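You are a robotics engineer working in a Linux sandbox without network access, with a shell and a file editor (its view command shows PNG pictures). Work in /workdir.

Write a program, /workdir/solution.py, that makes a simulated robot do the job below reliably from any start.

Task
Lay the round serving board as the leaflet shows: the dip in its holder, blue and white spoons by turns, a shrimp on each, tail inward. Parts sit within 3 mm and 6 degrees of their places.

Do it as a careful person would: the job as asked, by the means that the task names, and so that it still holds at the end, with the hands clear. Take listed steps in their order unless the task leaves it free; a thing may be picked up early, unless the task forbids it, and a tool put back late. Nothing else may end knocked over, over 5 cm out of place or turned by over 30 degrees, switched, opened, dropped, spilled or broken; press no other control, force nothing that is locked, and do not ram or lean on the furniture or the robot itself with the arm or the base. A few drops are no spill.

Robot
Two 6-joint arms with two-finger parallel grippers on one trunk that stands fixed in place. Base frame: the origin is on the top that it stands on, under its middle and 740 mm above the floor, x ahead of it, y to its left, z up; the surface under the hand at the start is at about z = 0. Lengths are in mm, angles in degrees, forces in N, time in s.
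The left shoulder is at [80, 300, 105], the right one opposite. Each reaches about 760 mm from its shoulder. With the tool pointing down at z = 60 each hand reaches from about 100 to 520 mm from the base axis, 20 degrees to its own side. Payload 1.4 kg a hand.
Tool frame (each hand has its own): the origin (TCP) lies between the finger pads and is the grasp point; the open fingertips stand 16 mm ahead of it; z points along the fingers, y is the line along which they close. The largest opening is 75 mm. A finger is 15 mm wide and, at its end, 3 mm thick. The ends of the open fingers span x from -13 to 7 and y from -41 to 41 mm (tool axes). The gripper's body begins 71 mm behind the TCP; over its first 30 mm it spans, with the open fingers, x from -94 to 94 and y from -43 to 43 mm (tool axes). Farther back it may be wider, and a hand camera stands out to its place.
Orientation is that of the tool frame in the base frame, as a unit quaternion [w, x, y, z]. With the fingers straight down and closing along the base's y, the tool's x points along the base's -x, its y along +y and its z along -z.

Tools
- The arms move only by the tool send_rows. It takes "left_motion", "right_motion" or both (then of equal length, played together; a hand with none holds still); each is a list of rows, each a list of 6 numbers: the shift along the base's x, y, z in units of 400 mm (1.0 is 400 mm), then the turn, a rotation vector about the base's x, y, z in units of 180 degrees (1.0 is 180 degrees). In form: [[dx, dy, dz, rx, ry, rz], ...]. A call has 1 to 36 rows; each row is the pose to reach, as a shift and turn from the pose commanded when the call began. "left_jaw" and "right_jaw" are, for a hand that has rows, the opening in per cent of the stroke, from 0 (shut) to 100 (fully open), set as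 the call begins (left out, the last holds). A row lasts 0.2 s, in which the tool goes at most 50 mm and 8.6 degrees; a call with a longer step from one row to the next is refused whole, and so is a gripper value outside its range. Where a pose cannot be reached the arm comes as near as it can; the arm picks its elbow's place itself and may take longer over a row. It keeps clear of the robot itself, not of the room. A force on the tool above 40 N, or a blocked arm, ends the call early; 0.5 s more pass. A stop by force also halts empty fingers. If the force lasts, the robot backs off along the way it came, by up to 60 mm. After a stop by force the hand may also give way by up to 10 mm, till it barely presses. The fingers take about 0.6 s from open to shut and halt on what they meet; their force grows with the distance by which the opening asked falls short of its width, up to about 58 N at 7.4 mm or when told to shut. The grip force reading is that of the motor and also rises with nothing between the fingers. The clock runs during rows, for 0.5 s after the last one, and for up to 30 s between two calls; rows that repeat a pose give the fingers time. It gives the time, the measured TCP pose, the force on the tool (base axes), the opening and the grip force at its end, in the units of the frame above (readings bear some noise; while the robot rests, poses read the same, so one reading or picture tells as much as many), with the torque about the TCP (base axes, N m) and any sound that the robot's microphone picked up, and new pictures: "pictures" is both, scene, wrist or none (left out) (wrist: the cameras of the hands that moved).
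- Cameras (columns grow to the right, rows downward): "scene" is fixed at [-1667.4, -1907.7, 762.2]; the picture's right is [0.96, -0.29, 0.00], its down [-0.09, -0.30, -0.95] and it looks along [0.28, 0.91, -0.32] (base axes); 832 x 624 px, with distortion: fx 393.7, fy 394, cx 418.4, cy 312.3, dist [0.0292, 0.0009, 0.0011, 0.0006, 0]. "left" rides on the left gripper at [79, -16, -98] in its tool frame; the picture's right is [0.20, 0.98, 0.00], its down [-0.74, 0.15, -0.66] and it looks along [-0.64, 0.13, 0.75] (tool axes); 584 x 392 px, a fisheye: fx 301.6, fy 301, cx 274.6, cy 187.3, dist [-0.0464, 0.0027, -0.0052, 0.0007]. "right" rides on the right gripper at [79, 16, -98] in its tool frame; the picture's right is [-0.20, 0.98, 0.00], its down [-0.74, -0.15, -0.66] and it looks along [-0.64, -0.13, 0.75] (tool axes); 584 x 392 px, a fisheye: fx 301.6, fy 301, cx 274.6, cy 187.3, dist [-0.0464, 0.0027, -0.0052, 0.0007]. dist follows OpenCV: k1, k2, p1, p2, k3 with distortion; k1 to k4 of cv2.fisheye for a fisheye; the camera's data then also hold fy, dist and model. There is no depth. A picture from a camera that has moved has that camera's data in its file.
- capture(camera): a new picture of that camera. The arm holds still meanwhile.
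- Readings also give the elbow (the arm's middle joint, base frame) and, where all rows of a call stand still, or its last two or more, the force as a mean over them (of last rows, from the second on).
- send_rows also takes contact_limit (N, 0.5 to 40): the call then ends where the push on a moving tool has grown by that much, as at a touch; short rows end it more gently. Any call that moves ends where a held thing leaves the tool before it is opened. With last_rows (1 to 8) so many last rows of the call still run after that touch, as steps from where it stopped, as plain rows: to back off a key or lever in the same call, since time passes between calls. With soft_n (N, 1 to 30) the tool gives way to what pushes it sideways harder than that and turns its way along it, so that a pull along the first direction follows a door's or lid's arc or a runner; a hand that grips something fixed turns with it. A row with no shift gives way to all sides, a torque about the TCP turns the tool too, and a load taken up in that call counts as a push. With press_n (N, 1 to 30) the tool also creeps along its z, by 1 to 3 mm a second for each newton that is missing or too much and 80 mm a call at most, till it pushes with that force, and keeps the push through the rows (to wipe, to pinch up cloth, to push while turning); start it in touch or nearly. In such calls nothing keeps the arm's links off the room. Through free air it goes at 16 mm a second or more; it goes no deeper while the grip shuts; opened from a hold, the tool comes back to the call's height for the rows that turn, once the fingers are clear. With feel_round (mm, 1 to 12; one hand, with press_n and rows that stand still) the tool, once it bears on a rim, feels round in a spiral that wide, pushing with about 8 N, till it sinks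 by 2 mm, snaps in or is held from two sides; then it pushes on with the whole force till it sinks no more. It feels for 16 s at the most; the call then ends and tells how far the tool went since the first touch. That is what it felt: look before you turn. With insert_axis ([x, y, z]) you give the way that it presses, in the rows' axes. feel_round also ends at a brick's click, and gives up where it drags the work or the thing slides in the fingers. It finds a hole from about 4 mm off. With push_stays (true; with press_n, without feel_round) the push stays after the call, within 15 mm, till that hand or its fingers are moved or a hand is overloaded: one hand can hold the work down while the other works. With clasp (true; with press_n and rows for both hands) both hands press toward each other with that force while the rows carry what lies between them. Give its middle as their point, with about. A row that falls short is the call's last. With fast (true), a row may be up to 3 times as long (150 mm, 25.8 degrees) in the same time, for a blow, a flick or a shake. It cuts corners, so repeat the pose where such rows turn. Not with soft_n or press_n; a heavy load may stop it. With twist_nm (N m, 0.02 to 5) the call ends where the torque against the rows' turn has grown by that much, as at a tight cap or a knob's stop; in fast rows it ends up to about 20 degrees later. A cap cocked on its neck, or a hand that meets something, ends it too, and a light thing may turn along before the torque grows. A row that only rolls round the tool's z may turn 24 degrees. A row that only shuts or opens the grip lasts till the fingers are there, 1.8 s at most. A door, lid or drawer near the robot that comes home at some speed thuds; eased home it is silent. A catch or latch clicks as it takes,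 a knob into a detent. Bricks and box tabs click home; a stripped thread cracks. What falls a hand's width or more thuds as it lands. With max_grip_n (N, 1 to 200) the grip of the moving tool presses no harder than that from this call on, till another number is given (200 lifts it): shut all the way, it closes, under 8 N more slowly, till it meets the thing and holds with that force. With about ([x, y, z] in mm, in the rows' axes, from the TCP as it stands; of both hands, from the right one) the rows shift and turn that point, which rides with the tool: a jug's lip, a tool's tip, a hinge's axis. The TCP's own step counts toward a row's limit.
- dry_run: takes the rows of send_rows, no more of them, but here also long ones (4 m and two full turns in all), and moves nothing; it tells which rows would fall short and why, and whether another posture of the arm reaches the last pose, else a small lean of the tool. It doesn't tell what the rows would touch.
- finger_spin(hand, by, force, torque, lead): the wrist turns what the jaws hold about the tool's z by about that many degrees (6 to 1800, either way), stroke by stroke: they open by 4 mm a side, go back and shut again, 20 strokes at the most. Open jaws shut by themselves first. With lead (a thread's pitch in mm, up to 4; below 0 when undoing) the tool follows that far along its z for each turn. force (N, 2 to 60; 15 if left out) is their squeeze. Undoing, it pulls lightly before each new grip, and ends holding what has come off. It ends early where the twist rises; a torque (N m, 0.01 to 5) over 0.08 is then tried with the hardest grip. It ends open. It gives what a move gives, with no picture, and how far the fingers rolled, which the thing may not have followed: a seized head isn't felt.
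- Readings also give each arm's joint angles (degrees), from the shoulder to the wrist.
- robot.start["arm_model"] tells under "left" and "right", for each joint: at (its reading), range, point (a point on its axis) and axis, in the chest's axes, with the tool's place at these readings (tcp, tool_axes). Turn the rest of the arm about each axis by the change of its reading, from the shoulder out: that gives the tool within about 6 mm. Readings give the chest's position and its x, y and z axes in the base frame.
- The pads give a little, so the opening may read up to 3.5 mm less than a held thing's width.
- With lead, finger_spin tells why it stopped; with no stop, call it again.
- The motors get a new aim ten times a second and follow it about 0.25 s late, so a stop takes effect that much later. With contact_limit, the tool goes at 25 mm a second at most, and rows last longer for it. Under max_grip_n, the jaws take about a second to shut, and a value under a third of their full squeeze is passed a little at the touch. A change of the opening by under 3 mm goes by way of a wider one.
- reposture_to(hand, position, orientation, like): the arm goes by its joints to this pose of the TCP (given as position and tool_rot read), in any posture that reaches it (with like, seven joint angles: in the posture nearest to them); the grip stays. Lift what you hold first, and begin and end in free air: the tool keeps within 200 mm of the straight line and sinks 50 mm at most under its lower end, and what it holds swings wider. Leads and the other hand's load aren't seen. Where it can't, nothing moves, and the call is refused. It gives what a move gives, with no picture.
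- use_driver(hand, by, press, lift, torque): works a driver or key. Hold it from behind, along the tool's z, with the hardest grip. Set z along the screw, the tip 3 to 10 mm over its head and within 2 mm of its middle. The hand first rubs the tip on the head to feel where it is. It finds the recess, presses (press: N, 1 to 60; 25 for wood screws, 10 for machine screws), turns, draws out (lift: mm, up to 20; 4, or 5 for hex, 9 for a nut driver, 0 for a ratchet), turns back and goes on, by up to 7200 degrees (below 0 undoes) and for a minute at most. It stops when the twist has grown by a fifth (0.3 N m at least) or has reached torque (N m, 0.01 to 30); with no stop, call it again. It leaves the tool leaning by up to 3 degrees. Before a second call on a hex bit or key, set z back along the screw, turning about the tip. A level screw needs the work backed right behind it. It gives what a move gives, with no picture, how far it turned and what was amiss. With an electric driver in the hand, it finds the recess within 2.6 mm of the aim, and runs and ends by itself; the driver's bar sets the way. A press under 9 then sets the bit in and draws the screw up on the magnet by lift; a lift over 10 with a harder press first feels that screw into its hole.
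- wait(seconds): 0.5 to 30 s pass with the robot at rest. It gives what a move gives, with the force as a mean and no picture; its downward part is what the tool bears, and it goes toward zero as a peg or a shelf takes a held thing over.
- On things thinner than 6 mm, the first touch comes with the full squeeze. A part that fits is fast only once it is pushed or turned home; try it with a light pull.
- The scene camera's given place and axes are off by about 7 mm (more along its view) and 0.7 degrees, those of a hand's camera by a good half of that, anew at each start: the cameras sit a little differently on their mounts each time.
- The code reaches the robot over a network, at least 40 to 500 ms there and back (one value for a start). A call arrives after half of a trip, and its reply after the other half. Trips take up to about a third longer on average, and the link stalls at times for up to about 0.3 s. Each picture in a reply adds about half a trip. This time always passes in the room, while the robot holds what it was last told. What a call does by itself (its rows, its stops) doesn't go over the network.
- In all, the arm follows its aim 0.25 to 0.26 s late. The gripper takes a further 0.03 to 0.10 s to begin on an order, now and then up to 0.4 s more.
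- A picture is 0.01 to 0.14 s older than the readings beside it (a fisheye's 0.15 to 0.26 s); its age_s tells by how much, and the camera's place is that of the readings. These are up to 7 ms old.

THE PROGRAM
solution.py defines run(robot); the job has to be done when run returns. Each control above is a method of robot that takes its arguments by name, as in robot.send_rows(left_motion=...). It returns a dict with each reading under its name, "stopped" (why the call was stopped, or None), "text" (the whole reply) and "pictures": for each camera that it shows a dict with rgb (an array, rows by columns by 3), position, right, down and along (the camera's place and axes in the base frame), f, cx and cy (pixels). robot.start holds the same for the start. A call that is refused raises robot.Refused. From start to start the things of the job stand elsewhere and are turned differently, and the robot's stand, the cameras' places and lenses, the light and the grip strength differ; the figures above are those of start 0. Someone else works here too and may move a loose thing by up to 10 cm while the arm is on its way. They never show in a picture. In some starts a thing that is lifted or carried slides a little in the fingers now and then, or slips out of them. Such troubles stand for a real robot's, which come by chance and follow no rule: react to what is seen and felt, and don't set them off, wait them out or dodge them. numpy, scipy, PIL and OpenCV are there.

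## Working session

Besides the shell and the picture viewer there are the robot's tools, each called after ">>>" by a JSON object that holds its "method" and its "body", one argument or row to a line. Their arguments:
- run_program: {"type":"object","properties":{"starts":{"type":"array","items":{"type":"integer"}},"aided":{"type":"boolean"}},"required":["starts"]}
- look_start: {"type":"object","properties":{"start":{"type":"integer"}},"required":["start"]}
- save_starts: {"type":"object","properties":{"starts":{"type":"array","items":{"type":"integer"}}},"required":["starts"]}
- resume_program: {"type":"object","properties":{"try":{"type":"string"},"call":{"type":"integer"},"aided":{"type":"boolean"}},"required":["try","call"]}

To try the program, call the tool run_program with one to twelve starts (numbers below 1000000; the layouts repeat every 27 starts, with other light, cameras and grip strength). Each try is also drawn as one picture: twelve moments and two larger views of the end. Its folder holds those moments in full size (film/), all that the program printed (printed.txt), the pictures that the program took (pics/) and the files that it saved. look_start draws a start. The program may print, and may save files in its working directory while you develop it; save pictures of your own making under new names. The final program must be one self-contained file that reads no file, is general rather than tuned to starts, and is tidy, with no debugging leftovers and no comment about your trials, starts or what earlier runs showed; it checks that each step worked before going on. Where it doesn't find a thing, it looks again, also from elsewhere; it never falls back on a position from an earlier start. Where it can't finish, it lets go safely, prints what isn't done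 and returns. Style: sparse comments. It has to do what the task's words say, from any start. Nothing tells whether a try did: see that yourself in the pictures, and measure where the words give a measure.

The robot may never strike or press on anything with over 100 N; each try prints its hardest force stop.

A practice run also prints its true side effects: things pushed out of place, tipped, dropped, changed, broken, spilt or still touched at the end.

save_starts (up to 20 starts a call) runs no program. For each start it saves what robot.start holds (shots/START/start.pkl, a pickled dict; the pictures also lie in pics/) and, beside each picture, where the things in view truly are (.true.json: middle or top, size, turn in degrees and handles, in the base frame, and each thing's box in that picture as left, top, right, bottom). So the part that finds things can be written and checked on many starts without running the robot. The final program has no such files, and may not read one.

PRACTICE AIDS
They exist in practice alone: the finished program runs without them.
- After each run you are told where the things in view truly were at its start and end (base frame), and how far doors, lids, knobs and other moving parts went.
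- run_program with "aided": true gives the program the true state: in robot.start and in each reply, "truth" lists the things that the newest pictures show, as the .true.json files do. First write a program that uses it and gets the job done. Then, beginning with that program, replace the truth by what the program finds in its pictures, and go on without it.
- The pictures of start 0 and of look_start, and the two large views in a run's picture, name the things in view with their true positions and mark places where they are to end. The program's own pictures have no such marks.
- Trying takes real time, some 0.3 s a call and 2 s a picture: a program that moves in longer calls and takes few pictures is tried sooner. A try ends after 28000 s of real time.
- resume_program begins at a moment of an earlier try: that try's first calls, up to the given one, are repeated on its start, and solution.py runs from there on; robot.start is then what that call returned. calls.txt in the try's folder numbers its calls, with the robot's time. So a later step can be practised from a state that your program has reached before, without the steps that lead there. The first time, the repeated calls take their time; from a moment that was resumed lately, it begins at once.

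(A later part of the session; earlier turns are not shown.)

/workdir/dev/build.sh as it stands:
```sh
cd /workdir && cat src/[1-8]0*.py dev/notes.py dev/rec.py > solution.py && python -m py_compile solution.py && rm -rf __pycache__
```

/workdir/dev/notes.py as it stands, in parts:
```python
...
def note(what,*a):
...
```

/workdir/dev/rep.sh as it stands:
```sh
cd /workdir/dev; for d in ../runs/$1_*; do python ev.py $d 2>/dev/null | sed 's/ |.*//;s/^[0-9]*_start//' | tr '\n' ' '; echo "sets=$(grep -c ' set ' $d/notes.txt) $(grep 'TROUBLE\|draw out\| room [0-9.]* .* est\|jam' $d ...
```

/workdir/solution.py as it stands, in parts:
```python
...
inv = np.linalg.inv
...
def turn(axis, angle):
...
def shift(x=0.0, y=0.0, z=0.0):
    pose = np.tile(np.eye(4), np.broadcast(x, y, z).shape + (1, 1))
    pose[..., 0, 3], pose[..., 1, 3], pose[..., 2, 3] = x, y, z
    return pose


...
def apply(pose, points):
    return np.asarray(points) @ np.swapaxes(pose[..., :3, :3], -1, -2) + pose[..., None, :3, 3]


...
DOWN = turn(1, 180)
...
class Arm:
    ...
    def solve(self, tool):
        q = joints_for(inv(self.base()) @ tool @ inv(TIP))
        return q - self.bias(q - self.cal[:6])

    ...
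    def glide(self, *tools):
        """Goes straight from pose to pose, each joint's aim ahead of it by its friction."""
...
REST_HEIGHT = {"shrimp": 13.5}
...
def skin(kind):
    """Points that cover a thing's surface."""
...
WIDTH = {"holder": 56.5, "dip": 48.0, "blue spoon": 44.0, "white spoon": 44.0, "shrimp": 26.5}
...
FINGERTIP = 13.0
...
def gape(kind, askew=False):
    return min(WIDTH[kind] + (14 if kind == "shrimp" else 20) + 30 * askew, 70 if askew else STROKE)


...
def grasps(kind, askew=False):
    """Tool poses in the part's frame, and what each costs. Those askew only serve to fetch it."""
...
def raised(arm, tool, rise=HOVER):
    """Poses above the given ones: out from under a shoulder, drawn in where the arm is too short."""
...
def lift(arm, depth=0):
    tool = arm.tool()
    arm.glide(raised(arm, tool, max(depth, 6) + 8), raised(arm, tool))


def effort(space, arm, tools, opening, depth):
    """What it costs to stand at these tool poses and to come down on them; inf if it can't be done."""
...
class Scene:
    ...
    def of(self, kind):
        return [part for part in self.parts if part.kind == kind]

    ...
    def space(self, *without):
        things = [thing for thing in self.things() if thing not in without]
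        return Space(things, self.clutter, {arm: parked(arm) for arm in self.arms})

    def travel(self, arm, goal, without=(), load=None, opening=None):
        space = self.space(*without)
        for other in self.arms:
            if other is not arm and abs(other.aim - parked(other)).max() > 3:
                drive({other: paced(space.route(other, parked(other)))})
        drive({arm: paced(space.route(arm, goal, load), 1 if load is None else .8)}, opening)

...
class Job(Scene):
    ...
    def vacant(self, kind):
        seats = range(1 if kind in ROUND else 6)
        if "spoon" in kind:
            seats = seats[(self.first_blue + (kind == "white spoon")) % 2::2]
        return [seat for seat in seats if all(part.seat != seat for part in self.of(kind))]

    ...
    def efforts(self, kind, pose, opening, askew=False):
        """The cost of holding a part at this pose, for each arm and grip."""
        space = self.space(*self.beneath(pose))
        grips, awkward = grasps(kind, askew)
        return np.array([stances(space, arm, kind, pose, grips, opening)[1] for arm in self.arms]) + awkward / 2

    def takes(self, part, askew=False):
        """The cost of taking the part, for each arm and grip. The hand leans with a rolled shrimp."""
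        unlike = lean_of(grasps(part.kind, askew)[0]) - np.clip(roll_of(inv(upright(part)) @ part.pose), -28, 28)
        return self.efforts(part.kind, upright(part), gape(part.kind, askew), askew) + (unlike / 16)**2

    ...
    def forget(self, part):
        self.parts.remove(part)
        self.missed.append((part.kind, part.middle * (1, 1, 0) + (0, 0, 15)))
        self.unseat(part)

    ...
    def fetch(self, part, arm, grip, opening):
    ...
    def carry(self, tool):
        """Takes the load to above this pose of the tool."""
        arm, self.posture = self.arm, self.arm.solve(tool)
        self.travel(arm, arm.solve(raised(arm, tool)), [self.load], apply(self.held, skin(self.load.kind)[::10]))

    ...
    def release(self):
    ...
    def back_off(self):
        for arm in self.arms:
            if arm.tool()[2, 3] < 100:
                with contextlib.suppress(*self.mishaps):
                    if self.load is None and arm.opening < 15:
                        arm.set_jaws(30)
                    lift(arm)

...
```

```bash
cat /tmp/bash_jobs.1000/2b40a317a16a/std* | sed 's/  */ /g; s/\. / /g; s/\.\]/]/g'
```

```text
real	11m4.531s
user	19m7.144s
sys	0m16.952s
0 hL0 dR0 bL4 bR0 bL2 wL3 wL5 wL1 sR5 sR0 sR1 sR3 sR4 sR2 robot 645 s, cpu 44
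1 hL0 dR0 bR4 bL2 bR0 wL1 wL3 wL5 sR4 sR5 sR2 sR0 sR3 sR1 robot 618 s, cpu 35
2 hR0 dR0 bR2 bR0 bR4 wR5 wR3 wR1 sR0 sR2 sR3 sR4 sR5 sR1 robot 632 s, cpu 36
3 hL0 dL0 bL4 bL2 bL0 wL3 wL5 wL1 sL0 sL5 sL1 sL3 sL4 sL2 robot 605 s, cpu 44
4 sR[155 -84] ROOM 52 [11 10 0] [-23 2 34 54 -0 12] [0.4 0.4 0.4 inf inf inf] hR0 dR0 bR4 bR2 bR0 wR3 wR5 wL[287 -19] wR1 sR3 sR1 sR0 sR2 sR4 sR5 robot 680 s, cpu 65
5 hL0 dR0 bL3 bL5 bL1 wL2 wL0 wL[475 608] wL4 sL1 sL4 sL3 sL2 sR0 sL5 robot 678 s, cpu 49
6 hR0 dR0 bR1 bR3 bR5 wR0 wR4 wR2 sR0 sR5 sR1 sR3 sR2 sR4 robot 637 s, cpu 36
7 sR[155 -84] ROOM 50 [15 0 0] [-28 1 35 54 -0 47] [0.4 0.4 0.4 0.4 0.4 1.3] hR0 dR0 bR2 bR4 bR0 wR1 wR3 wR5 sR5 sR0 sR4 sR1 sR2 sR3 robot 668 s, cpu 44
8 hR0 dR0 bR4 bR0 bR2 wR5 wR3 wR1 sR1 sR3 sR0 sR2 sR5 sR4 robot 629 s, cpu 48
9 sR[ 212 -566] hL0 dR0 bL4 bL2 bR0 wL3 wL5 wL1 sR0 sR1 sR4 sR2 sR5 sR3 robot 656 s, cpu 44
10 hL0 dR0 bL0 bL2 bL4 wL1 wL5 wL3 sR3 sR2 sR4 sR5 sR1 sR0 robot 648 s, cpu 35
11 ROOM 41 [23 8 0] [-23 -1 37 54 -0 32] [0.4 0.4 0.4 0.4 inf inf] hR0 dR0 bR4 bR2 bR0 wR3 wR5 wR1 sR0 sR4 sR1 sR2 sR5 sR3 robot 657 s, cpu 35
12 hL0 dR0 bL2 bL0 bL4 wL1 wL3 wL5 sR4 sR5 sR3 sR0 sR2 robot 592 s, cpu 36
13 hL0 dR0 bL1 bL5 bL3 wL4 wL0 wL2 sL3 sR0 sR2 sR1 sR4 robot 635 s, cpu 40
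14 sR[ 188 -521] hR0 dR0 bR2 bR4 OUT[ 0 16] 194>59 bL[114 -40] bR0 wR5 wR1 wL3 sR5 sR0 sR4 sR1 sR2 sR3 robot 683 s, cpu 65
15 sR[ 249 -649] hR0 dR0 bR3 bR5 bR1 wR2 wR0 wR4 sR5 sR0 sR4 sR3 sR2 sR1 robot 679 s, cpu 42
16 hL0 dL0 bL4 bL2 bL0 wL3 wL5 wL[181 571] wL1 sL1 sL3 sR0 sL2 sR5 sL4 robot 688 s, cpu 41
17 hL0 dR0 bL4 bR2 bL0 wL5 wL3 wL1 sR2 sR1 sR0 sR3 sR5 sR[ 100 -480] sR4 robot 624 s, cpu 41
18 sL[326 3] bL[ 95 517] ROOM 38 [ 17 -21 0] [ -3 -1 37 54 -0 -27] [inf inf 0.5 0.4 0.4 0.4] hL0 dL0 bL0 bL4 bL2 wL3 wL1 wL5 sL3 sL0 sL4 sR1 sL5 sR2 robot 713 s, cpu 61
19 hR0 dR0 bR1 bR5 wR0 wR4 wL2 sR2 sR5 sR4 sR0 sR3 sR1 robot 576 s, cpu 31
20 hL0 OUT[ -0 -32] 267>74 dR0 bL3 bL1 bL5 wL2 wL0 wL4 sL4 sL3 sL2 sL1 sR0 sL5 robot 629 s, cpu 54
21 hL0 dL0 bL0 bL2 bL[155 516] bL4 wL3 wL5 wL[311 573] wL1 sL5 sL2 sL1 sL0 sR4 robot 624 s, cpu 44
22 hR0 dR0 bR2 bR4 wR3 wR1 wR5 sR2 sR0 sR5 sR3 sR1 sR[ 192 -729] sR4 robot 623 s, cpu 40
23 hL0 dL0 bL2 bL4 bL0 wL3 wL1 wL5 sL4 sL1 sL3 sR5 sR0 sL2 robot 570 s, cpu 44
24 hL0 dL0 bL2 bL4 bL0 wL3 wL5 wL1 sL5 sL0 sL3 sL2 sL1 sR[ 128 -111] sL4 robot 676 s, cpu 52
25 ROOM 51 [ 5 -14 0] [-11 2 34 54 -0 -15] [inf inf inf 0.4 0.4 0.4] hL0 dL0 bL4 bL0 bL2 wL5 wL1 wL[402 608] wL3 sL1 sL3 sR2 sL5 sL4 sR0 robot 715 s, cpu 51
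26 hL0 dL0 bL3 bL5 bL1 wL4 wL0 wL[368 607] wL2 sL1 sL5 sL3 sL2 sR0 sR[ 70 -128] sL4 robot 684 s, cpu 49
```

```bash
cd /workdir/dev && cat p2.py | cut -c1-220 | head -30; cat rec.py; sed -n 1,30p v2.py | cut -c1-220; sed -n '505,515p' ../runs/027_start72/calls.txt | cut -c1-150
```

```text
def run(robot):
    job = Job(robot); job.survey(); rng = np.random.default_rng(int(job.board.pose[0, 3]))
    def truth(kind, at):
        T = [x for x in robot.last.get('truth') or [] if any(k in x['name'] and v == kind for k, v in _KIND.items())]
        if not T: return None
        x = min(T, key=lambda x: norm(np.array(x['centre']) - at)); return x['centre'], x['yaw'], x['tilt']
    def spot(part, arm):
        space = job.space(part)
        for _ in range(4000):
            r, b = rng.uniform(260, 400), rng.uniform(-70, 70)
            pose = shift(*arm.foot[:2, 3], 13.5) @ turn(2, b) @ shift(r)
            i, j = np.round((pose[:3, 3] - TABLE[0, 0]) / CELL).astype(int)[:2]
            if space.tree.query(pose[:3, 3])[0] > 75 and job.bare[i - 12:i + 13, j - 12:j + 13].min() > .5: return pose
    shrimps = sorted(job.of('shrimp'), key=lambda p: job.efforts('shrimp', p.pose, gape('shrimp')).min())
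    for part, roll in zip(shrimps, (20, 35, 50, None, None, None)):
        try:
            cost = job.efforts('shrimp', part.pose, gape('shrimp')); G = grasps('shrimp')[0]
            if roll: cost = cost + 9 * (G[:, 1, 2] < .1)
            a, g = np.unravel_index(cost.argmin(), cost.shape); arm = job.arms[a]
            job.fetch(part, arm, G[g], gape('shrimp'))
            pose = spot(part, arm)
            if job.held[0, 0] > 0: pose = pose @ turn(2, 180)
            tool = pose @ turn(0, -(roll or 0)) @ inv(job.held)
            job.carry(tool)
            if roll:
                tips = apply(tool, np.vstack([p for _, p in finger_shape(34)]))[:, 2].min()
                arm.glide(shift(z=max(0, 1 - tips)) @ tool)
            job.look(arm); print('held', roll, truth('shrimp', pose[:3, 3]))
            part.pose = pose; job.release()


import pickle as _pk, time as _tm
class _Rec:
    def __init__(s, robot):
        s._r = robot; s.start = robot.start; s.Refused = robot.Refused; s.t0 = _tm.time(); s.n = s.np = 0
        s.seen = []; s.last = robot.start; s.f = open('log.pkl', 'wb'); s.put('start', {}, robot.start)
    def put(s, name, kw, r):
        r = dict(r); s.seen += r.get('truth') or []
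        if r.get('pictures'):
            s.np += len(r['pictures'])
            r['pictures'] = {c: {**p, 'rgb': cv2.imencode('.png', p['rgb'], [cv2.IMWRITE_PNG_COMPRESSION, 1])[1]} for c, p in r['pictures'].items()}
        _pk.dump((name, kw, r), s.f); s.f.flush()
    def __getattr__(s, name):
        def call(**kw):
            r = getattr(s._r, name)(**kw); s.n += 1; s.last = r; s.put(name, kw, r); return r
        return call
_run = run
def run(robot):
    global _R
    _R = _Rec(robot)
    try: _run(_R)
    finally: print('real %.0f s, cpu %.0f s, %d pics' % (_tm.time() - _R.t0, _tm.process_time(), _R.np))
from v1 import *
KIND={'board':'board','blue tasting':'blue spoon','white tasting':'white spoon','shrimp':'shrimp','holder':'holder','dip cup':'dip'}
def truth_things(T):
    o=[]
    for t in T:
        for key,kind in KIND.items():
            if key in t['name']:
                off={'blue spoon':-25.5,'white spoon':-25.5,'shrimp':14.5}.get(kind,0)
                P=shift(*t['centre'][:2],t['foot_top_z'][0]+REST_HEIGHT.get(kind,0))@turn(2,t['yaw'])@shift(off)
                if not any(x.kind==kind and apart(x.pose,P)<10 for x in o): o.append(Thing(kind,P));o[-1].true=P.copy();o[-1].t=t
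    return o
def overlay(v,things,sc=2):
    im=cv2.resize(np.clip(v.rgb,0,255).astype(np.uint8),None,fx=sc,fy=sc,interpolation=cv2.INTER_CUBIC)
    for t in things:
        if v.shows(t):
            for u in outline(v,t)[1]: cv2.circle(im,np.round(u*sc+(sc-1)/2).astype(int),1,(0,255,0),-1)
            S=Sight(v,t,3)
            if S.count:
                for u in S.edges: cv2.circle(im,np.round(u*sc+(sc-1)/2).astype(int),1,(255,0,255),-1)
    return im
def calibrated(run):
    L=load(run);arms,V=views_of(L);setup(arms,V)
    T=truth_things([t for n,k,r in L for t in r.get('truth',[])]);B=[t for t in T if t.kind=='board'][0]
    good=[]
    for v in V:
        if v.shows(B):
            b=Thing('board',B.pose);sc=align(v,b,evidence_for(v,'board'),36)
            if sc>.3:
                S=adjust([v],{b:np.array([30,30,30,4,4,10])},(8,5,3,2),slack=np.full(6,1e-3))
                if S and S[0].quality>.7: good.append((v,B.pose@inv(b.pose)@v.pose))
505 1095.7 s send_rows
506 1096.8 s send_rows
507 1099.4 s send_rows
508 1100.4 s reposture_to
509 1102.8 s send_rows
510 1107.1 s send_rows
511 1108.0 s send_rows
512 1115.0 s send_rows
513 1116.0 s send_rows
514 1132.4 s send_rows
```

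```bash
cd /workdir/dev && cat > p3.py <<'E'


class Job(Job):
    def survey(s):
        super().survey(); s.faked = set(); used = []
        for kind in ('shrimp', 'white spoon'):
            part = min(s.of(kind), key=lambda p: s.takes(p).min())
            opts = []
            for a, sg in itertools.product(range(30, 360, 60), (90, -90)):
                if a in used: continue
                R = s.board.pose @ turn(2, a); r = 135 + WIDTH[kind] / 2 + 16
                pose = R @ shift(r, 0, REST_HEIGHT.get(kind, 0)) @ turn(2, sg)
                if s.space(s.board, part).tree.query(apply(pose, skin(kind)))[0].min() < 40: continue
                c = s.takes(part) + s.efforts(kind, pose, WIDTH[kind] + 16)
                ai, g = np.unravel_index(c.argmin(), c.shape)
                T = R @ shift(r + WIDTH[kind] / 2 + 12, 0, 7 + FINGERTIP) @ turn(2, np.array([90, -90])) @ DOWN
                e = effort(s.space(part), s.arms[ai], T, 2, 6)
                opts.append((c.min() + e.min(), a, pose, s.arms[ai], grasps(kind)[0][g], T[e.argmin()], R[:3, 0]))
            if not opts: continue
            c, a, pose, arm, grip, T, out = min(opts, key=lambda o: o[0])
            if c == np.inf: continue
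            used += [a]
            try:
                s.fetch(part, arm, grip, gape(kind)); tool = pose @ inv(s.held); s.carry(tool); arm.glide(tool); part.pose = pose; s.release()
                s.travel(arm, arm.solve(raised(arm, T)), opening=2); arm.glide(T, shift(*-25 * out) @ T, T); lift(arm)
                s.forget(part); note('PROBE placed', kind, pose[:3, 3])
            except s.mishaps as t: note('PROBE', repr(t)); s.back_off()
            s.load = None

    def fault(s, part):
        key = part.kind, part.seat
        if not s.vacant('shrimp') and key not in s.faked and (part.kind == 'shrimp' or 'spoon' in part.kind and part.seat == 1):
            s.faked.add(key); return 2
        return super().fault(part)
E
cd .. && cat src/[1-8]0*.py dev/notes.py dev/p3.py dev/rec.py > solution.py && python -m py_compile solution.py
```

```text
(no output)
```

>>> {"method": "run_program", "body": {
  "starts": [0,2,3,6,10,23,72,88],
  "aided": true
}}

```text
start 0: the program ran to its end; ended at 1701 s after 807 calls; force stops 0; side effects: none; picture: runs/028_start0/film.png
truly, at the start (base frame, mm): round serving board middle [237.0, -57.0, 12.0], turned -82.0 degrees; blue tasting spoon middle [164.0, 173.0, 17.0], turned 151.0 degrees; baked kataifi shrimp middle [216.0, -312.0, 18.0], turned -82.0 degrees; white tasting spoon middle [185.0, 345.0, 17.0], turned -95.0 degrees; baked kataifi shrimp middle [223.0, -408.0, 18.0], turned -91.0 degrees; blue tasting spoon middle [293.0, 178.0, 17.0], turned 81.0 degrees; baked kataifi shrimp middle [324.0, -337.0, 18.0], turned -175.0 degrees; white tasting spoon middle [275.0, 347.0, 17.0], turned 74.0 degrees; baked kataifi shrimp middle [305.0, -608.0, 14.0], turned 46.0 degrees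; blue tasting spoon middle [370.0, 199.0, 17.0], turned 94.0 degrees; baked kataifi shrimp middle [463.0, -434.0, 14.0], turned 117.0 degrees; white tasting spoon middle [474.0, 331.0, 17.0], turned 179.0 degrees; baked kataifi shrimp middle [339.0, -402.0, 18.0], turned -90.0 degrees; copper dip holder middle [445.0, 160.0, 14.0], turned -90.0 degrees; pepper dip cup middle [436.0, -187.0, 21.0], turned -168.0 degrees; aluminium oven tray middle [278.0, -358.0, 6.0], turned -87.0 degrees
truly, at the end (base frame, mm): round serving board middle [237.0, -57.0, 12.0], turned -82.0 degrees; blue tasting spoon middle [351.0, -103.0, 34.0], turned -22.0 degrees; baked kataifi shrimp middle [170.0, -110.0, 41.0], turned -142.0 degrees; white tasting spoon middle [121.0, -11.0, 34.0], turned 158.0 degrees; baked kataifi shrimp middle [225.0, 27.0, 41.0], turned 98.0 degrees; blue tasting spoon middle [220.0, 67.0, 34.0], turned 97.0 degrees; baked kataifi shrimp middle [249.0, -140.0, 41.0], turned -82.0 degrees; white tasting spoon middle [254.0, -179.0, 34.0], turned -82.0 degrees; baked kataifi shrimp middle [303.0, -6.0, 41.0], turned 34.0 degrees; blue tasting spoon middle [138.0, -133.0, 34.0], turned -144.0 degrees; baked kataifi shrimp middle [157.0, -26.0, 41.0], turned 158.0 degrees; white tasting spoon middle [335.0, 18.0, 34.0], turned 38.0 degrees; baked kataifi shrimp middle [316.0, -89.0, 41.0], turned -23.0 degrees; copper dip holder middle [237.0, -57.0, 31.0], turned 9.0 degrees; pepper dip cup middle [237.0, -56.0, 49.0], turned 79.0 degrees; domed brass lid middle [240.0, 650.0, 12.0], turned -90.0 degrees
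real 2055 s, cpu 287 s, 373 pics

start 2: the program ran to its end; ended at 1825 s after 981 calls; force stops 1, the hardest at 40 N; side effects: none; picture: runs/028_start2/film.png
truly, at the start (base frame, mm): round serving board middle [317.0, -366.0, 12.0], turned -87.0 degrees; baked kataifi shrimp middle [173.0, -667.0, 18.0], turned -99.0 degrees; white tasting spoon middle [168.0, 64.0, 17.0], turned -147.0 degrees; baked kataifi shrimp middle [146.0, -767.0, 18.0], turned 16.0 degrees; blue tasting spoon middle [273.0, -110.0, 17.0], turned 99.0 degrees; baked kataifi shrimp middle [287.0, -746.0, 18.0], turned 179.0 degrees; white tasting spoon middle [298.0, 32.0, 17.0], turned -63.0 degrees; baked kataifi shrimp middle [239.0, -816.0, 18.0], turned -174.0 degrees; blue tasting spoon middle [371.0, -116.0, 17.0], turned 97.0 degrees; baked kataifi shrimp middle [429.0, -565.0, 14.0], turned -123.0 degrees; white tasting spoon middle [479.0, 31.0, 17.0], turned -81.0 degrees; baked kataifi shrimp middle [479.0, -721.0, 14.0], turned -62.0 degrees; copper dip holder middle [458.0, -102.0, 14.0], turned -161.0 degrees; pepper dip cup middle [65.0, -508.0, 21.0], turned 12.0 degrees; brass crank middle [367.0, 338.0, 17.0], turned -78.0 degrees; domed brass lid middle [240.0, 350.0, 12.0], turned -90.0 degrees
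truly, at the end (base frame, mm): round serving board middle [317.0, -366.0, 12.0], turned -87.0 degrees; blue tasting spoon middle [207.0, -308.0, 34.0], turned 152.0 degrees; baked kataifi shrimp middle [246.0, -412.0, 41.0], turned -147.0 degrees; white tasting spoon middle [427.0, -423.0, 34.0], turned -27.0 degrees; baked kataifi shrimp middle [242.0, -327.0, 41.0], turned 153.0 degrees; blue tasting spoon middle [324.0, -490.0, 34.0], turned -86.0 degrees; baked kataifi shrimp middle [313.0, -280.0, 41.0], turned 93.0 degrees; white tasting spoon middle [309.0, -242.0, 34.0], turned 93.0 degrees; baked kataifi shrimp middle [321.0, -451.0, 41.0], turned -86.0 degrees; blue tasting spoon middle [420.0, -297.0, 34.0], turned 33.0 degrees; baked kataifi shrimp middle [388.0, -320.0, 41.0], turned 32.0 degrees; white tasting spoon middle [214.0, -433.0, 34.0], turned -147.0 degrees; baked kataifi shrimp middle [392.0, -405.0, 41.0], turned -28.0 degrees; copper dip holder middle [316.0, -365.0, 31.0], turned 142.0 degrees; pepper dip cup middle [317.0, -366.0, 49.0], turned -150.0 degrees; aluminium oven tray middle [219.0, -728.0, 6.0], turned -104.0 degrees
real 2397 s, cpu 381 s, 466 pics

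start 3: the program ran to its end; ended at 1611 s after 825 calls; force stops 0; side effects: none; picture: runs/028_start3/film.png
truly, at the start (base frame, mm): round serving board middle [288.0, 236.0, 12.0], turned -95.0 degrees; blue tasting spoon middle [167.0, 519.0, 17.0], turned -105.0 degrees; baked kataifi shrimp middle [123.0, -50.0, 18.0], turned 12.0 degrees; white tasting spoon middle [162.0, 739.0, 17.0], turned 25.0 degrees; baked kataifi shrimp middle [162.0, -158.0, 18.0], turned 50.0 degrees; blue tasting spoon middle [263.0, 462.0, 17.0], turned 86.0 degrees; baked kataifi shrimp middle [239.0, -12.0, 18.0], turned -10.0 degrees; white tasting spoon middle [249.0, 600.0, 17.0], turned 88.0 degrees; baked kataifi shrimp middle [229.0, -121.0, 18.0], turned -62.0 degrees; blue tasting spoon middle [417.0, 478.0, 17.0], turned 113.0 degrees; baked kataifi shrimp middle [397.0, -77.0, 14.0], turned 123.0 degrees; white tasting spoon middle [343.0, 638.0, 17.0], turned -86.0 degrees; baked kataifi shrimp middle [505.0, -87.0, 14.0], turned 80.0 degrees; copper dip holder middle [579.0, 513.0, 14.0], turned -26.0 degrees; pepper dip cup middle [430.0, 50.0, 21.0], turned 1.0 degrees; leaflet middle [599.0, 230.0, 133.0], turned -90.0 degrees
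truly, at the end (base frame, mm): round serving board middle [289.0, 236.0, 12.0], turned -95.0 degrees; blue tasting spoon middle [186.0, 306.0, 34.0], turned 148.0 degrees; baked kataifi shrimp middle [365.0, 274.0, 41.0], turned 24.0 degrees; white tasting spoon middle [390.0, 167.0, 34.0], turned -34.0 degrees; baked kataifi shrimp middle [294.0, 321.0, 41.0], turned 85.0 degrees; blue tasting spoon middle [277.0, 113.0, 34.0], turned -95.0 degrees; baked kataifi shrimp middle [358.0, 189.0, 41.0], turned -35.0 degrees; white tasting spoon middle [297.0, 359.0, 34.0], turned 86.0 degrees; baked kataifi shrimp middle [281.0, 152.0, 41.0], turned -95.0 degrees; blue tasting spoon middle [400.0, 290.0, 34.0], turned 25.0 degrees; baked kataifi shrimp middle [218.0, 283.0, 41.0], turned 147.0 degrees; white tasting spoon middle [178.0, 183.0, 34.0], turned -155.0 degrees; baked kataifi shrimp middle [212.0, 200.0, 41.0], turned -155.0 degrees; copper dip holder middle [288.0, 236.0, 31.0], turned 74.0 degrees; pepper dip cup middle [289.0, 237.0, 49.0], turned -111.0 degrees; spacer sleeve middle [85.0, -585.0, 31.0], turned -90.0 degrees
real 2152 s, cpu 336 s, 399 pics

start 6: the program ran to its end; ended at 1702 s after 802 calls; force stops 0; side effects: none; picture: runs/028_start6/film.png
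truly, at the start (base frame, mm): round serving board middle [327.0, -269.0, 12.0], turned -100.0 degrees; blue tasting spoon middle [65.0, -137.0, 17.0], turned -141.0 degrees; baked kataifi shrimp middle [144.0, -519.0, 18.0], turned -87.0 degrees; white tasting spoon middle [149.0, -4.0, 17.0], turned 144.0 degrees; baked kataifi shrimp middle [142.0, -615.0, 18.0], turned -96.0 degrees; blue tasting spoon middle [294.0, -14.0, 17.0], turned -102.0 degrees; baked kataifi shrimp middle [204.0, -522.0, 18.0], turned -98.0 degrees; white tasting spoon middle [216.0, 144.0, 17.0], turned -79.0 degrees; baked kataifi shrimp middle [198.0, -618.0, 18.0], turned -89.0 degrees; blue tasting spoon middle [391.0, -22.0, 17.0], turned 94.0 degrees; baked kataifi shrimp middle [262.0, -594.0, 18.0], turned 104.0 degrees; white tasting spoon middle [358.0, 133.0, 17.0], turned 107.0 degrees; baked kataifi shrimp middle [372.0, -757.0, 14.0], turned 17.0 degrees; copper dip holder middle [463.0, -47.0, 14.0], turned -89.0 degrees; pepper dip cup middle [428.0, -549.0, 21.0], turned -12.0 degrees; brass crank middle [367.0, 438.0, 17.0], turned -78.0 degrees
truly, at the end (base frame, mm): round serving board middle [327.0, -269.0, 12.0], turned -100.0 degrees; blue tasting spoon middle [210.0, -313.0, 34.0], turned -159.0 degrees; baked kataifi shrimp middle [341.0, -185.0, 41.0], turned 80.0 degrees; white tasting spoon middle [306.0, -391.0, 34.0], turned -100.0 degrees; baked kataifi shrimp middle [407.0, -240.0, 41.0], turned 20.0 degrees; blue tasting spoon middle [347.0, -147.0, 34.0], turned 80.0 degrees; baked kataifi shrimp middle [311.0, -353.0, 41.0], turned -100.0 degrees; white tasting spoon middle [231.0, -191.0, 34.0], turned 140.0 degrees; baked kataifi shrimp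 middle [392.0, -324.0, 41.0], turned -40.0 degrees; blue tasting spoon middle [422.0, -349.0, 34.0], turned -39.0 degrees; baked kataifi shrimp middle [247.0, -299.0, 41.0], turned -160.0 degrees; white tasting spoon middle [443.0, -225.0, 34.0], turned 20.0 degrees; baked kataifi shrimp middle [262.0, -215.0, 41.0], turned 141.0 degrees; copper dip holder middle [327.0, -270.0, 31.0], turned 39.0 degrees; pepper dip cup middle [326.0, -269.0, 49.0], turned -97.0 degrees; aluminium oven tray middle [201.0, -571.0, 6.0], turned -92.0 degrees
real 2184 s, cpu 333 s, 379 pics

start 10: the program ran to its end; ended at 1751 s after 781 calls; force stops 0; side effects: none; picture: runs/028_start10/film.png
truly, at the start (base frame, mm): round serving board middle [292.0, 20.0, 12.0], turned 60.0 degrees; blue tasting spoon middle [202.0, 303.0, 17.0], turned 82.0 degrees; baked kataifi shrimp middle [211.0, -239.0, 18.0], turned -86.0 degrees; white tasting spoon middle [181.0, 539.0, 17.0], turned 164.0 degrees; baked kataifi shrimp middle [212.0, -335.0, 18.0], turned -95.0 degrees; blue tasting spoon middle [281.0, 305.0, 17.0], turned 94.0 degrees; baked kataifi shrimp middle [285.0, -230.0, 18.0], turned -124.0 degrees; white tasting spoon middle [302.0, 451.0, 17.0], turned 83.0 degrees; baked kataifi shrimp middle [268.0, -336.0, 18.0], turned -88.0 degrees; blue tasting spoon middle [361.0, 302.0, 17.0], turned 93.0 degrees; baked kataifi shrimp middle [428.0, -304.0, 14.0], turned 87.0 degrees; white tasting spoon middle [423.0, 478.0, 17.0], turned -6.0 degrees; baked kataifi shrimp middle [411.0, -431.0, 14.0], turned -15.0 degrees; copper dip holder middle [493.0, 347.0, 14.0], turned -66.0 degrees; pepper dip cup middle [531.0, -249.0, 21.0], turned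 74.0 degrees; aluminium oven tray middle [270.0, -288.0, 6.0], turned -91.0 degrees
truly, at the end (base frame, mm): round serving board middle [292.0, 20.0, 12.0], turned 60.0 degrees; blue tasting spoon middle [231.0, -89.0, 34.0], turned -120.0 degrees; baked kataifi shrimp middle [208.0, 19.0, 41.0], turned -178.0 degrees; white tasting spoon middle [353.0, 128.0, 34.0], turned 60.0 degrees; baked kataifi shrimp middle [248.0, 94.0, 41.0], turned 120.0 degrees; blue tasting spoon middle [229.0, 127.0, 34.0], turned 120.0 degrees; baked kataifi shrimp middle [251.0, -54.0, 41.0], turned -120.0 degrees; white tasting spoon middle [169.0, 19.0, 34.0], turned 179.0 degrees; baked kataifi shrimp middle [376.0, 21.0, 41.0], turned 0.0 degrees; blue tasting spoon middle [416.0, 21.0, 34.0], turned -1.0 degrees; baked kataifi shrimp middle [335.0, -53.0, 41.0], turned -59.0 degrees; white tasting spoon middle [355.0, -86.0, 34.0], turned -60.0 degrees; baked kataifi shrimp middle [332.0, 93.0, 41.0], turned 59.0 degrees; copper dip holder middle [291.0, 19.0, 31.0], turned -116.0 degrees; pepper dip cup middle [290.0, 19.0, 49.0], turned -17.0 degrees; spacer sleeve middle [125.0, -730.0, 31.0], turned -90.0 degrees
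real 2062 s, cpu 248 s, 367 pics

start 23: the program ran to its end; ended at 1476 s after 747 calls; force stops 0; side effects: none; picture: runs/028_start23/film.png
truly, at the start (base frame, mm): round serving board middle [318.0, 210.0, 12.0], turned -78.0 degrees; blue tasting spoon middle [109.0, 465.0, 17.0], turned -38.0 degrees; baked kataifi shrimp middle [206.0, -57.0, 18.0], turned 69.0 degrees; white tasting spoon middle [95.0, 682.0, 17.0], turned -76.0 degrees; baked kataifi shrimp middle [263.0, -278.0, 14.0], turned 84.0 degrees; blue tasting spoon middle [278.0, 503.0, 17.0], turned 62.0 degrees; baked kataifi shrimp middle [286.0, -46.0, 18.0], turned -96.0 degrees; white tasting spoon middle [233.0, 658.0, 17.0], turned 114.0 degrees; baked kataifi shrimp middle [281.0, -157.0, 18.0], turned -90.0 degrees; blue tasting spoon middle [387.0, 522.0, 17.0], turned 84.0 degrees; baked kataifi shrimp middle [343.0, -46.0, 18.0], turned -88.0 degrees; white tasting spoon middle [370.0, 658.0, 17.0], turned -10.0 degrees; baked kataifi shrimp middle [492.0, -198.0, 14.0], turned -90.0 degrees; copper dip holder middle [482.0, 558.0, 14.0], turned 120.0 degrees; pepper dip cup middle [515.0, -54.0, 21.0], turned -100.0 degrees; leaflet middle [600.0, 271.0, 133.0], turned -90.0 degrees
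truly, at the end (base frame, mm): round serving board middle [318.0, 210.0, 12.0], turned -78.0 degrees; blue tasting spoon middle [200.0, 249.0, 34.0], turned 161.0 degrees; baked kataifi shrimp middle [236.0, 237.0, 41.0], turned 162.0 degrees; blue tasting spoon middle [343.0, 89.0, 34.0], turned -78.0 degrees; baked kataifi shrimp middle [300.0, 293.0, 41.0], turned 101.0 degrees; white tasting spoon middle [436.0, 171.0, 34.0], turned -18.0 degrees; baked kataifi shrimp middle [380.0, 267.0, 41.0], turned 41.0 degrees; blue tasting spoon middle [409.0, 293.0, 34.0], turned 41.0 degrees; baked kataifi shrimp middle [397.0, 185.0, 41.0], turned -19.0 degrees; white tasting spoon middle [291.0, 331.0, 34.0], turned 102.0 degrees; baked kataifi shrimp middle [335.0, 128.0, 41.0], turned -79.0 degrees; copper dip holder middle [317.0, 210.0, 31.0], turned -153.0 degrees; pepper dip cup middle [319.0, 210.0, 49.0], turned -60.0 degrees; spacer sleeve middle [85.0, -585.0, 31.0], turned -90.0 degrees; spacer sleeve middle [125.0, -530.0, 31.0], turned -90.0 degrees; black drive hub middle [95.0, -725.0, 7.0], turned -90.0 degrees
real 1964 s, cpu 329 s, 359 pics

start 72: the program ran to its end; ended at 2763 s after 1267 calls; force stops 0; side effects: tb spoon is still touched; picture: runs/028_start72/film.png
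truly, at the start (base frame, mm): round serving board middle [266.0, 271.0, 12.0], turned -178.0 degrees; blue tasting spoon middle [166.0, 543.0, 17.0], turned 91.0 degrees; baked kataifi shrimp middle [282.0, -116.0, 18.0], turned 46.0 degrees; white tasting spoon middle [49.0, 654.0, 17.0], turned -1.0 degrees; baked kataifi shrimp middle [92.0, -104.0, 14.0], turned 90.0 degrees; blue tasting spoon middle [275.0, 498.0, 17.0], turned 68.0 degrees; baked kataifi shrimp middle [287.0, 95.0, 14.0], turned -5.0 degrees; white tasting spoon middle [250.0, 647.0, 17.0], turned 76.0 degrees; baked kataifi shrimp middle [384.0, -181.0, 18.0], turned -72.0 degrees; blue tasting spoon middle [366.0, 485.0, 17.0], turned 93.0 degrees; baked kataifi shrimp middle [422.0, -103.0, 18.0], turned -169.0 degrees; white tasting spoon middle [403.0, 660.0, 17.0], turned -104.0 degrees; baked kataifi shrimp middle [441.0, -165.0, 18.0], turned -78.0 degrees; copper dip holder middle [528.0, 553.0, 14.0], turned -149.0 degrees; pepper dip cup middle [434.0, 79.0, 21.0], turned 173.0 degrees; aluminium oven tray middle [372.0, -136.0, 6.0], turned -75.0 degrees
truly, at the end (base frame, mm): round serving board middle [277.0, 242.0, 12.0], turned -180.0 degrees; blue tasting spoon middle [341.0, 136.0, 34.0], turned -58.0 degrees; baked kataifi shrimp middle [234.0, 168.0, 41.0], turned -120.0 degrees; white tasting spoon middle [214.0, 134.0, 34.0], turned -119.0 degrees; baked kataifi shrimp middle [193.0, 244.0, 42.0], turned -179.0 degrees; blue tasting spoon middle [154.0, 243.0, 39.0], turned 177.0 degrees; baked kataifi shrimp middle [361.0, 243.0, 41.0], turned -1.0 degrees; white tasting spoon middle [400.0, 244.0, 34.0], turned 1.0 degrees; baked kataifi shrimp middle [317.0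, 316.0, 41.0], turned 60.0 degrees; blue tasting spoon middle [337.0, 350.0, 34.0], turned 61.0 degrees; baked kataifi shrimp middle [233.0, 316.0, 41.0], turned 120.0 degrees; white tasting spoon middle [213.0, 348.0, 34.0], turned 121.0 degrees; baked kataifi shrimp middle [321.0, 169.0, 41.0], turned -60.0 degrees; copper dip holder middle [277.0, 242.0, 31.0], turned 107.0 degrees; pepper dip cup middle [277.0, 242.0, 49.0], turned -35.0 degrees; spacer sleeve middle [85.0, -585.0, 31.0], turned -90.0 degrees
real 3636 s, cpu 489 s, 569 pics

start 88: the program ran to its end; ended at 1277 s after 512 calls; force stops 0; side effects: none; picture: runs/028_start88/film.png
truly, at the start (base frame, mm): round serving board middle [275.0, -377.0, 12.0], turned -87.0 degrees; baked kataifi shrimp middle [45.0, -536.0, 14.0], turned -132.0 degrees; white tasting spoon middle [190.0, 118.0, 17.0], turned -161.0 degrees; baked kataifi shrimp middle [66.0, -693.0, 14.0], turned -99.0 degrees; blue tasting spoon middle [303.0, -104.0, 17.0], turned 88.0 degrees; baked kataifi shrimp middle [286.0, -646.0, 18.0], turned -96.0 degrees; white tasting spoon middle [292.0, 41.0, 17.0], turned 92.0 degrees; baked kataifi shrimp middle [284.0, -742.0, 18.0], turned -87.0 degrees; blue tasting spoon middle [404.0, -153.0, 17.0], turned 85.0 degrees; baked kataifi shrimp middle [259.0, -553.0, 14.0], turned -171.0 degrees; white tasting spoon middle [428.0, -8.0, 17.0], turned -160.0 degrees; baked kataifi shrimp middle [357.0, -723.0, 18.0], turned 82.0 degrees; copper dip holder middle [485.0, -149.0, 14.0], turned -162.0 degrees; pepper dip cup middle [450.0, -621.0, 21.0], turned -121.0 degrees; brass crank middle [367.0, 338.0, 17.0], turned -78.0 degrees; domed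 brass lid middle [240.0, 350.0, 12.0], turned -90.0 degrees
truly, at the end (base frame, mm): round serving board middle [284.0, -375.0, 12.0], turned -86.0 degrees; blue tasting spoon middle [173.0, -320.0, 34.0], turned 154.0 degrees; baked kataifi shrimp middle [432.0, -431.0, 14.0], turned 87.0 degrees; white tasting spoon middle [396.0, -431.0, 34.0], turned -25.0 degrees; baked kataifi shrimp middle [66.0, -693.0, 14.0], turned -99.0 degrees; blue tasting spoon middle [293.0, -499.0, 34.0], turned -86.0 degrees; baked kataifi shrimp middle [286.0, -646.0, 18.0], turned -96.0 degrees; white tasting spoon middle [276.0, -252.0, 34.0], turned 94.0 degrees; baked kataifi shrimp middle [284.0, -742.0, 18.0], turned -87.0 degrees; blue tasting spoon middle [389.0, -305.0, 34.0], turned 34.0 degrees; baked kataifi shrimp middle [174.0, -89.0, 14.0], turned 171.0 degrees; white tasting spoon middle [181.0, -444.0, 34.0], turned -146.0 degrees; baked kataifi shrimp middle [357.0, -723.0, 18.0], turned 82.0 degrees; copper dip holder middle [285.0, -375.0, 31.0], turned 158.0 degrees; pepper dip cup middle [286.0, -376.0, 49.0], turned -103.0 degrees; flanged mill foot middle [290.0, 610.0, 26.0], turned -90.0 degrees
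Not done: 6 x shrimp not in place.
real 1785 s, cpu 402 s, 238 pics
```

```bash
cd /workdir && sh dev/build.sh; sed -i "s/grep 'TROUBLE/grep 'PROBE\\\\|prod\\\\|TROUBLE/" dev/rep.sh; sh dev/rep.sh 028 22; for f in runs/028*/notes.txt; do awk -v f=$f '/plan shrimp/{on=($0~/ (3[89]|4[0-3])\.[0-9]* *\] seat/)} on&&/closed/{printf "%s ", $4; on=0}' $f; echo; done
```

```text
0 n=14 alt worst 1.8 mm 4 deg sets=21 65 PROBE placed shrimp [ 337.6 -186.7 13.|84 PROBE placed white spoon [129.1 78.3 0|203 draw out [-6.9 4. 0. ] 63.57 14.19|278 fingers do not get to white spoon|405 fingers do not get to shrimp|410 prod -6.78 right [ 345.9 -148.6 19.7]|441 draw out [ 8. -13.9 0. ] 93.12 18.0|
10 n=14 alt worst 2.3 mm 2 deg sets=20 65 PROBE placed shrimp [ 281.8 -145.5 13.|85 PROBE placed white spoon [132.4 105.6 |112 held thing left tool|113 holder is not in fingers|285 draw out [-8. 0. 0.] 44.84 24.86|545 jam 29.5|
2 n=14 alt worst 1.9 mm 1 deg sets=23 73 PROBE placed shrimp [ 243.8 -512.4 13.|95 PROBE placed white spoon [ 225.4 -220.|270 draw out [-4. 6.9 0. ] 17.29 17.25|421 fingers do not get to shrimp|457 force on tool passed its limit at 40 |458 prod -7.39 right [ 285.3 -512.9 20.3]|483 draw out [-4. -6.9 0. ] 20.19 14.0|621 shrimp has slid in fingers|
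23 n=14 alt worst 1.9 mm 1 deg sets=21 57 PROBE Astray('shrimp is not where it w|83 PROBE placed white spoon [364. 372.1 0|
3 n=14 alt worst 2.8 mm 3 deg sets=20 68 PROBE placed shrimp [201.4 101. 13.3]|222 held thing left tool|222 blue spoon is not in fingers|299 white spoon is not where it was|384 white spoon does not go into its plac|454 prod -7.58 left [240.6 102. 20.1] [19|479 draw out [-13.9 -8. 0. ] 123.4 18.0|
6 n=14 alt worst 2.0 mm 1 deg sets=21 67 PROBE placed shrimp [ 233.8 -393.2 13.|85 PROBE placed white spoon [ 398.8 -429.|269 held thing left tool|270 blue spoon is not in fingers|325 draw out [-0. -8. 0.] 59.69 31.44|416 prod -7.54 right [ 271.1 -392.8 19.7]|441 draw out [ -0. -16. 0.] 102.28 20.45|
72 n=14 alt worst 5.1 mm 8 deg sets=28 74 PROBE placed shrimp [404.8 193.6 13.6]|92 PROBE placed white spoon [405.7 362.4 |103 shrimp is not where it was|151 room 41.95 [262.1 263.5 -0. ] 61.87 e|174 room 46.6 [264.1 258.2 0. ] -58.45 es|196 room 54.33 [269. 250.3 0. ] 60.92 est|217 room 60.69 [269.6 241.6 -0. ] 60.5 es|399 white spoon has slid in fingers|425 white spoon is not where it was|514 prod inf left [367.4 198.8 20.4] [411|514 no hand can take shrimp|518 prod 4.61 left [408.3 147. 20.4] [408|658 draw out [ 20. -34.6 0. ] 344.83 79.7|663 held thing left tool|665 shrimp is not in fingers|933 shrimp has turned over|
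88 n=8 alt worst 2.8 mm 1 deg sets=8 69 PROBE placed shrimp [ 436.7 -364.5 13.|88 PROBE placed white spoon [ 368.1 -518.|138 room 57.62 [ 278.2 -372.4 0. ] 33.86 |160 room 60.38 [ 281.5 -372.1 0. ] -85.81|269 held thing left tool|270 blue spoon is not in fingers|349 draw out [13.9 -8. 0. ] 135.49 51.6|428 prod 3.05 right [ 425.4 -332.6 20. ] |445 prod inf left [ 405.1 -413.6 20.3] [ |445 no hand can take shrimp|450 prod inf left [ 404.5 -413.6 21.1] [ |450 no hand can take shrimp|454 prod inf left [ 404.7 -413.4 21.2] [ |454 no hand can take shrimp|458 prod inf left [ 405.2 -414. 20.3] [ 4|458 no hand can take shrimp|462 prod inf left [ 404.7 -413.7 21. ] [ |462 no hand can take shrimp|467 prod inf left [ 404.3 -413.5 20.8] [ |467 no hand can take shrimp|471 prod inf left [ 404.7 -413.7 21.3] [ |471 no hand can take shrimp|
25.5 25.5 25.2 25.5 25.5 25.2 
25.2 25.3 25.3 25.2 25.8 
25.3 25.5 25.3 25.3 25.5 25.3 25.3 
25.2 25.5 25.5 25.5 25.2 25.5 
25.3 25.3 25.3 25.3 25.3 
26.0 26.0 26.0 25.3 25.3 25.1 
25.4 26.2 25.4 25.4 25.4 25.9 25.4 25.4 
```

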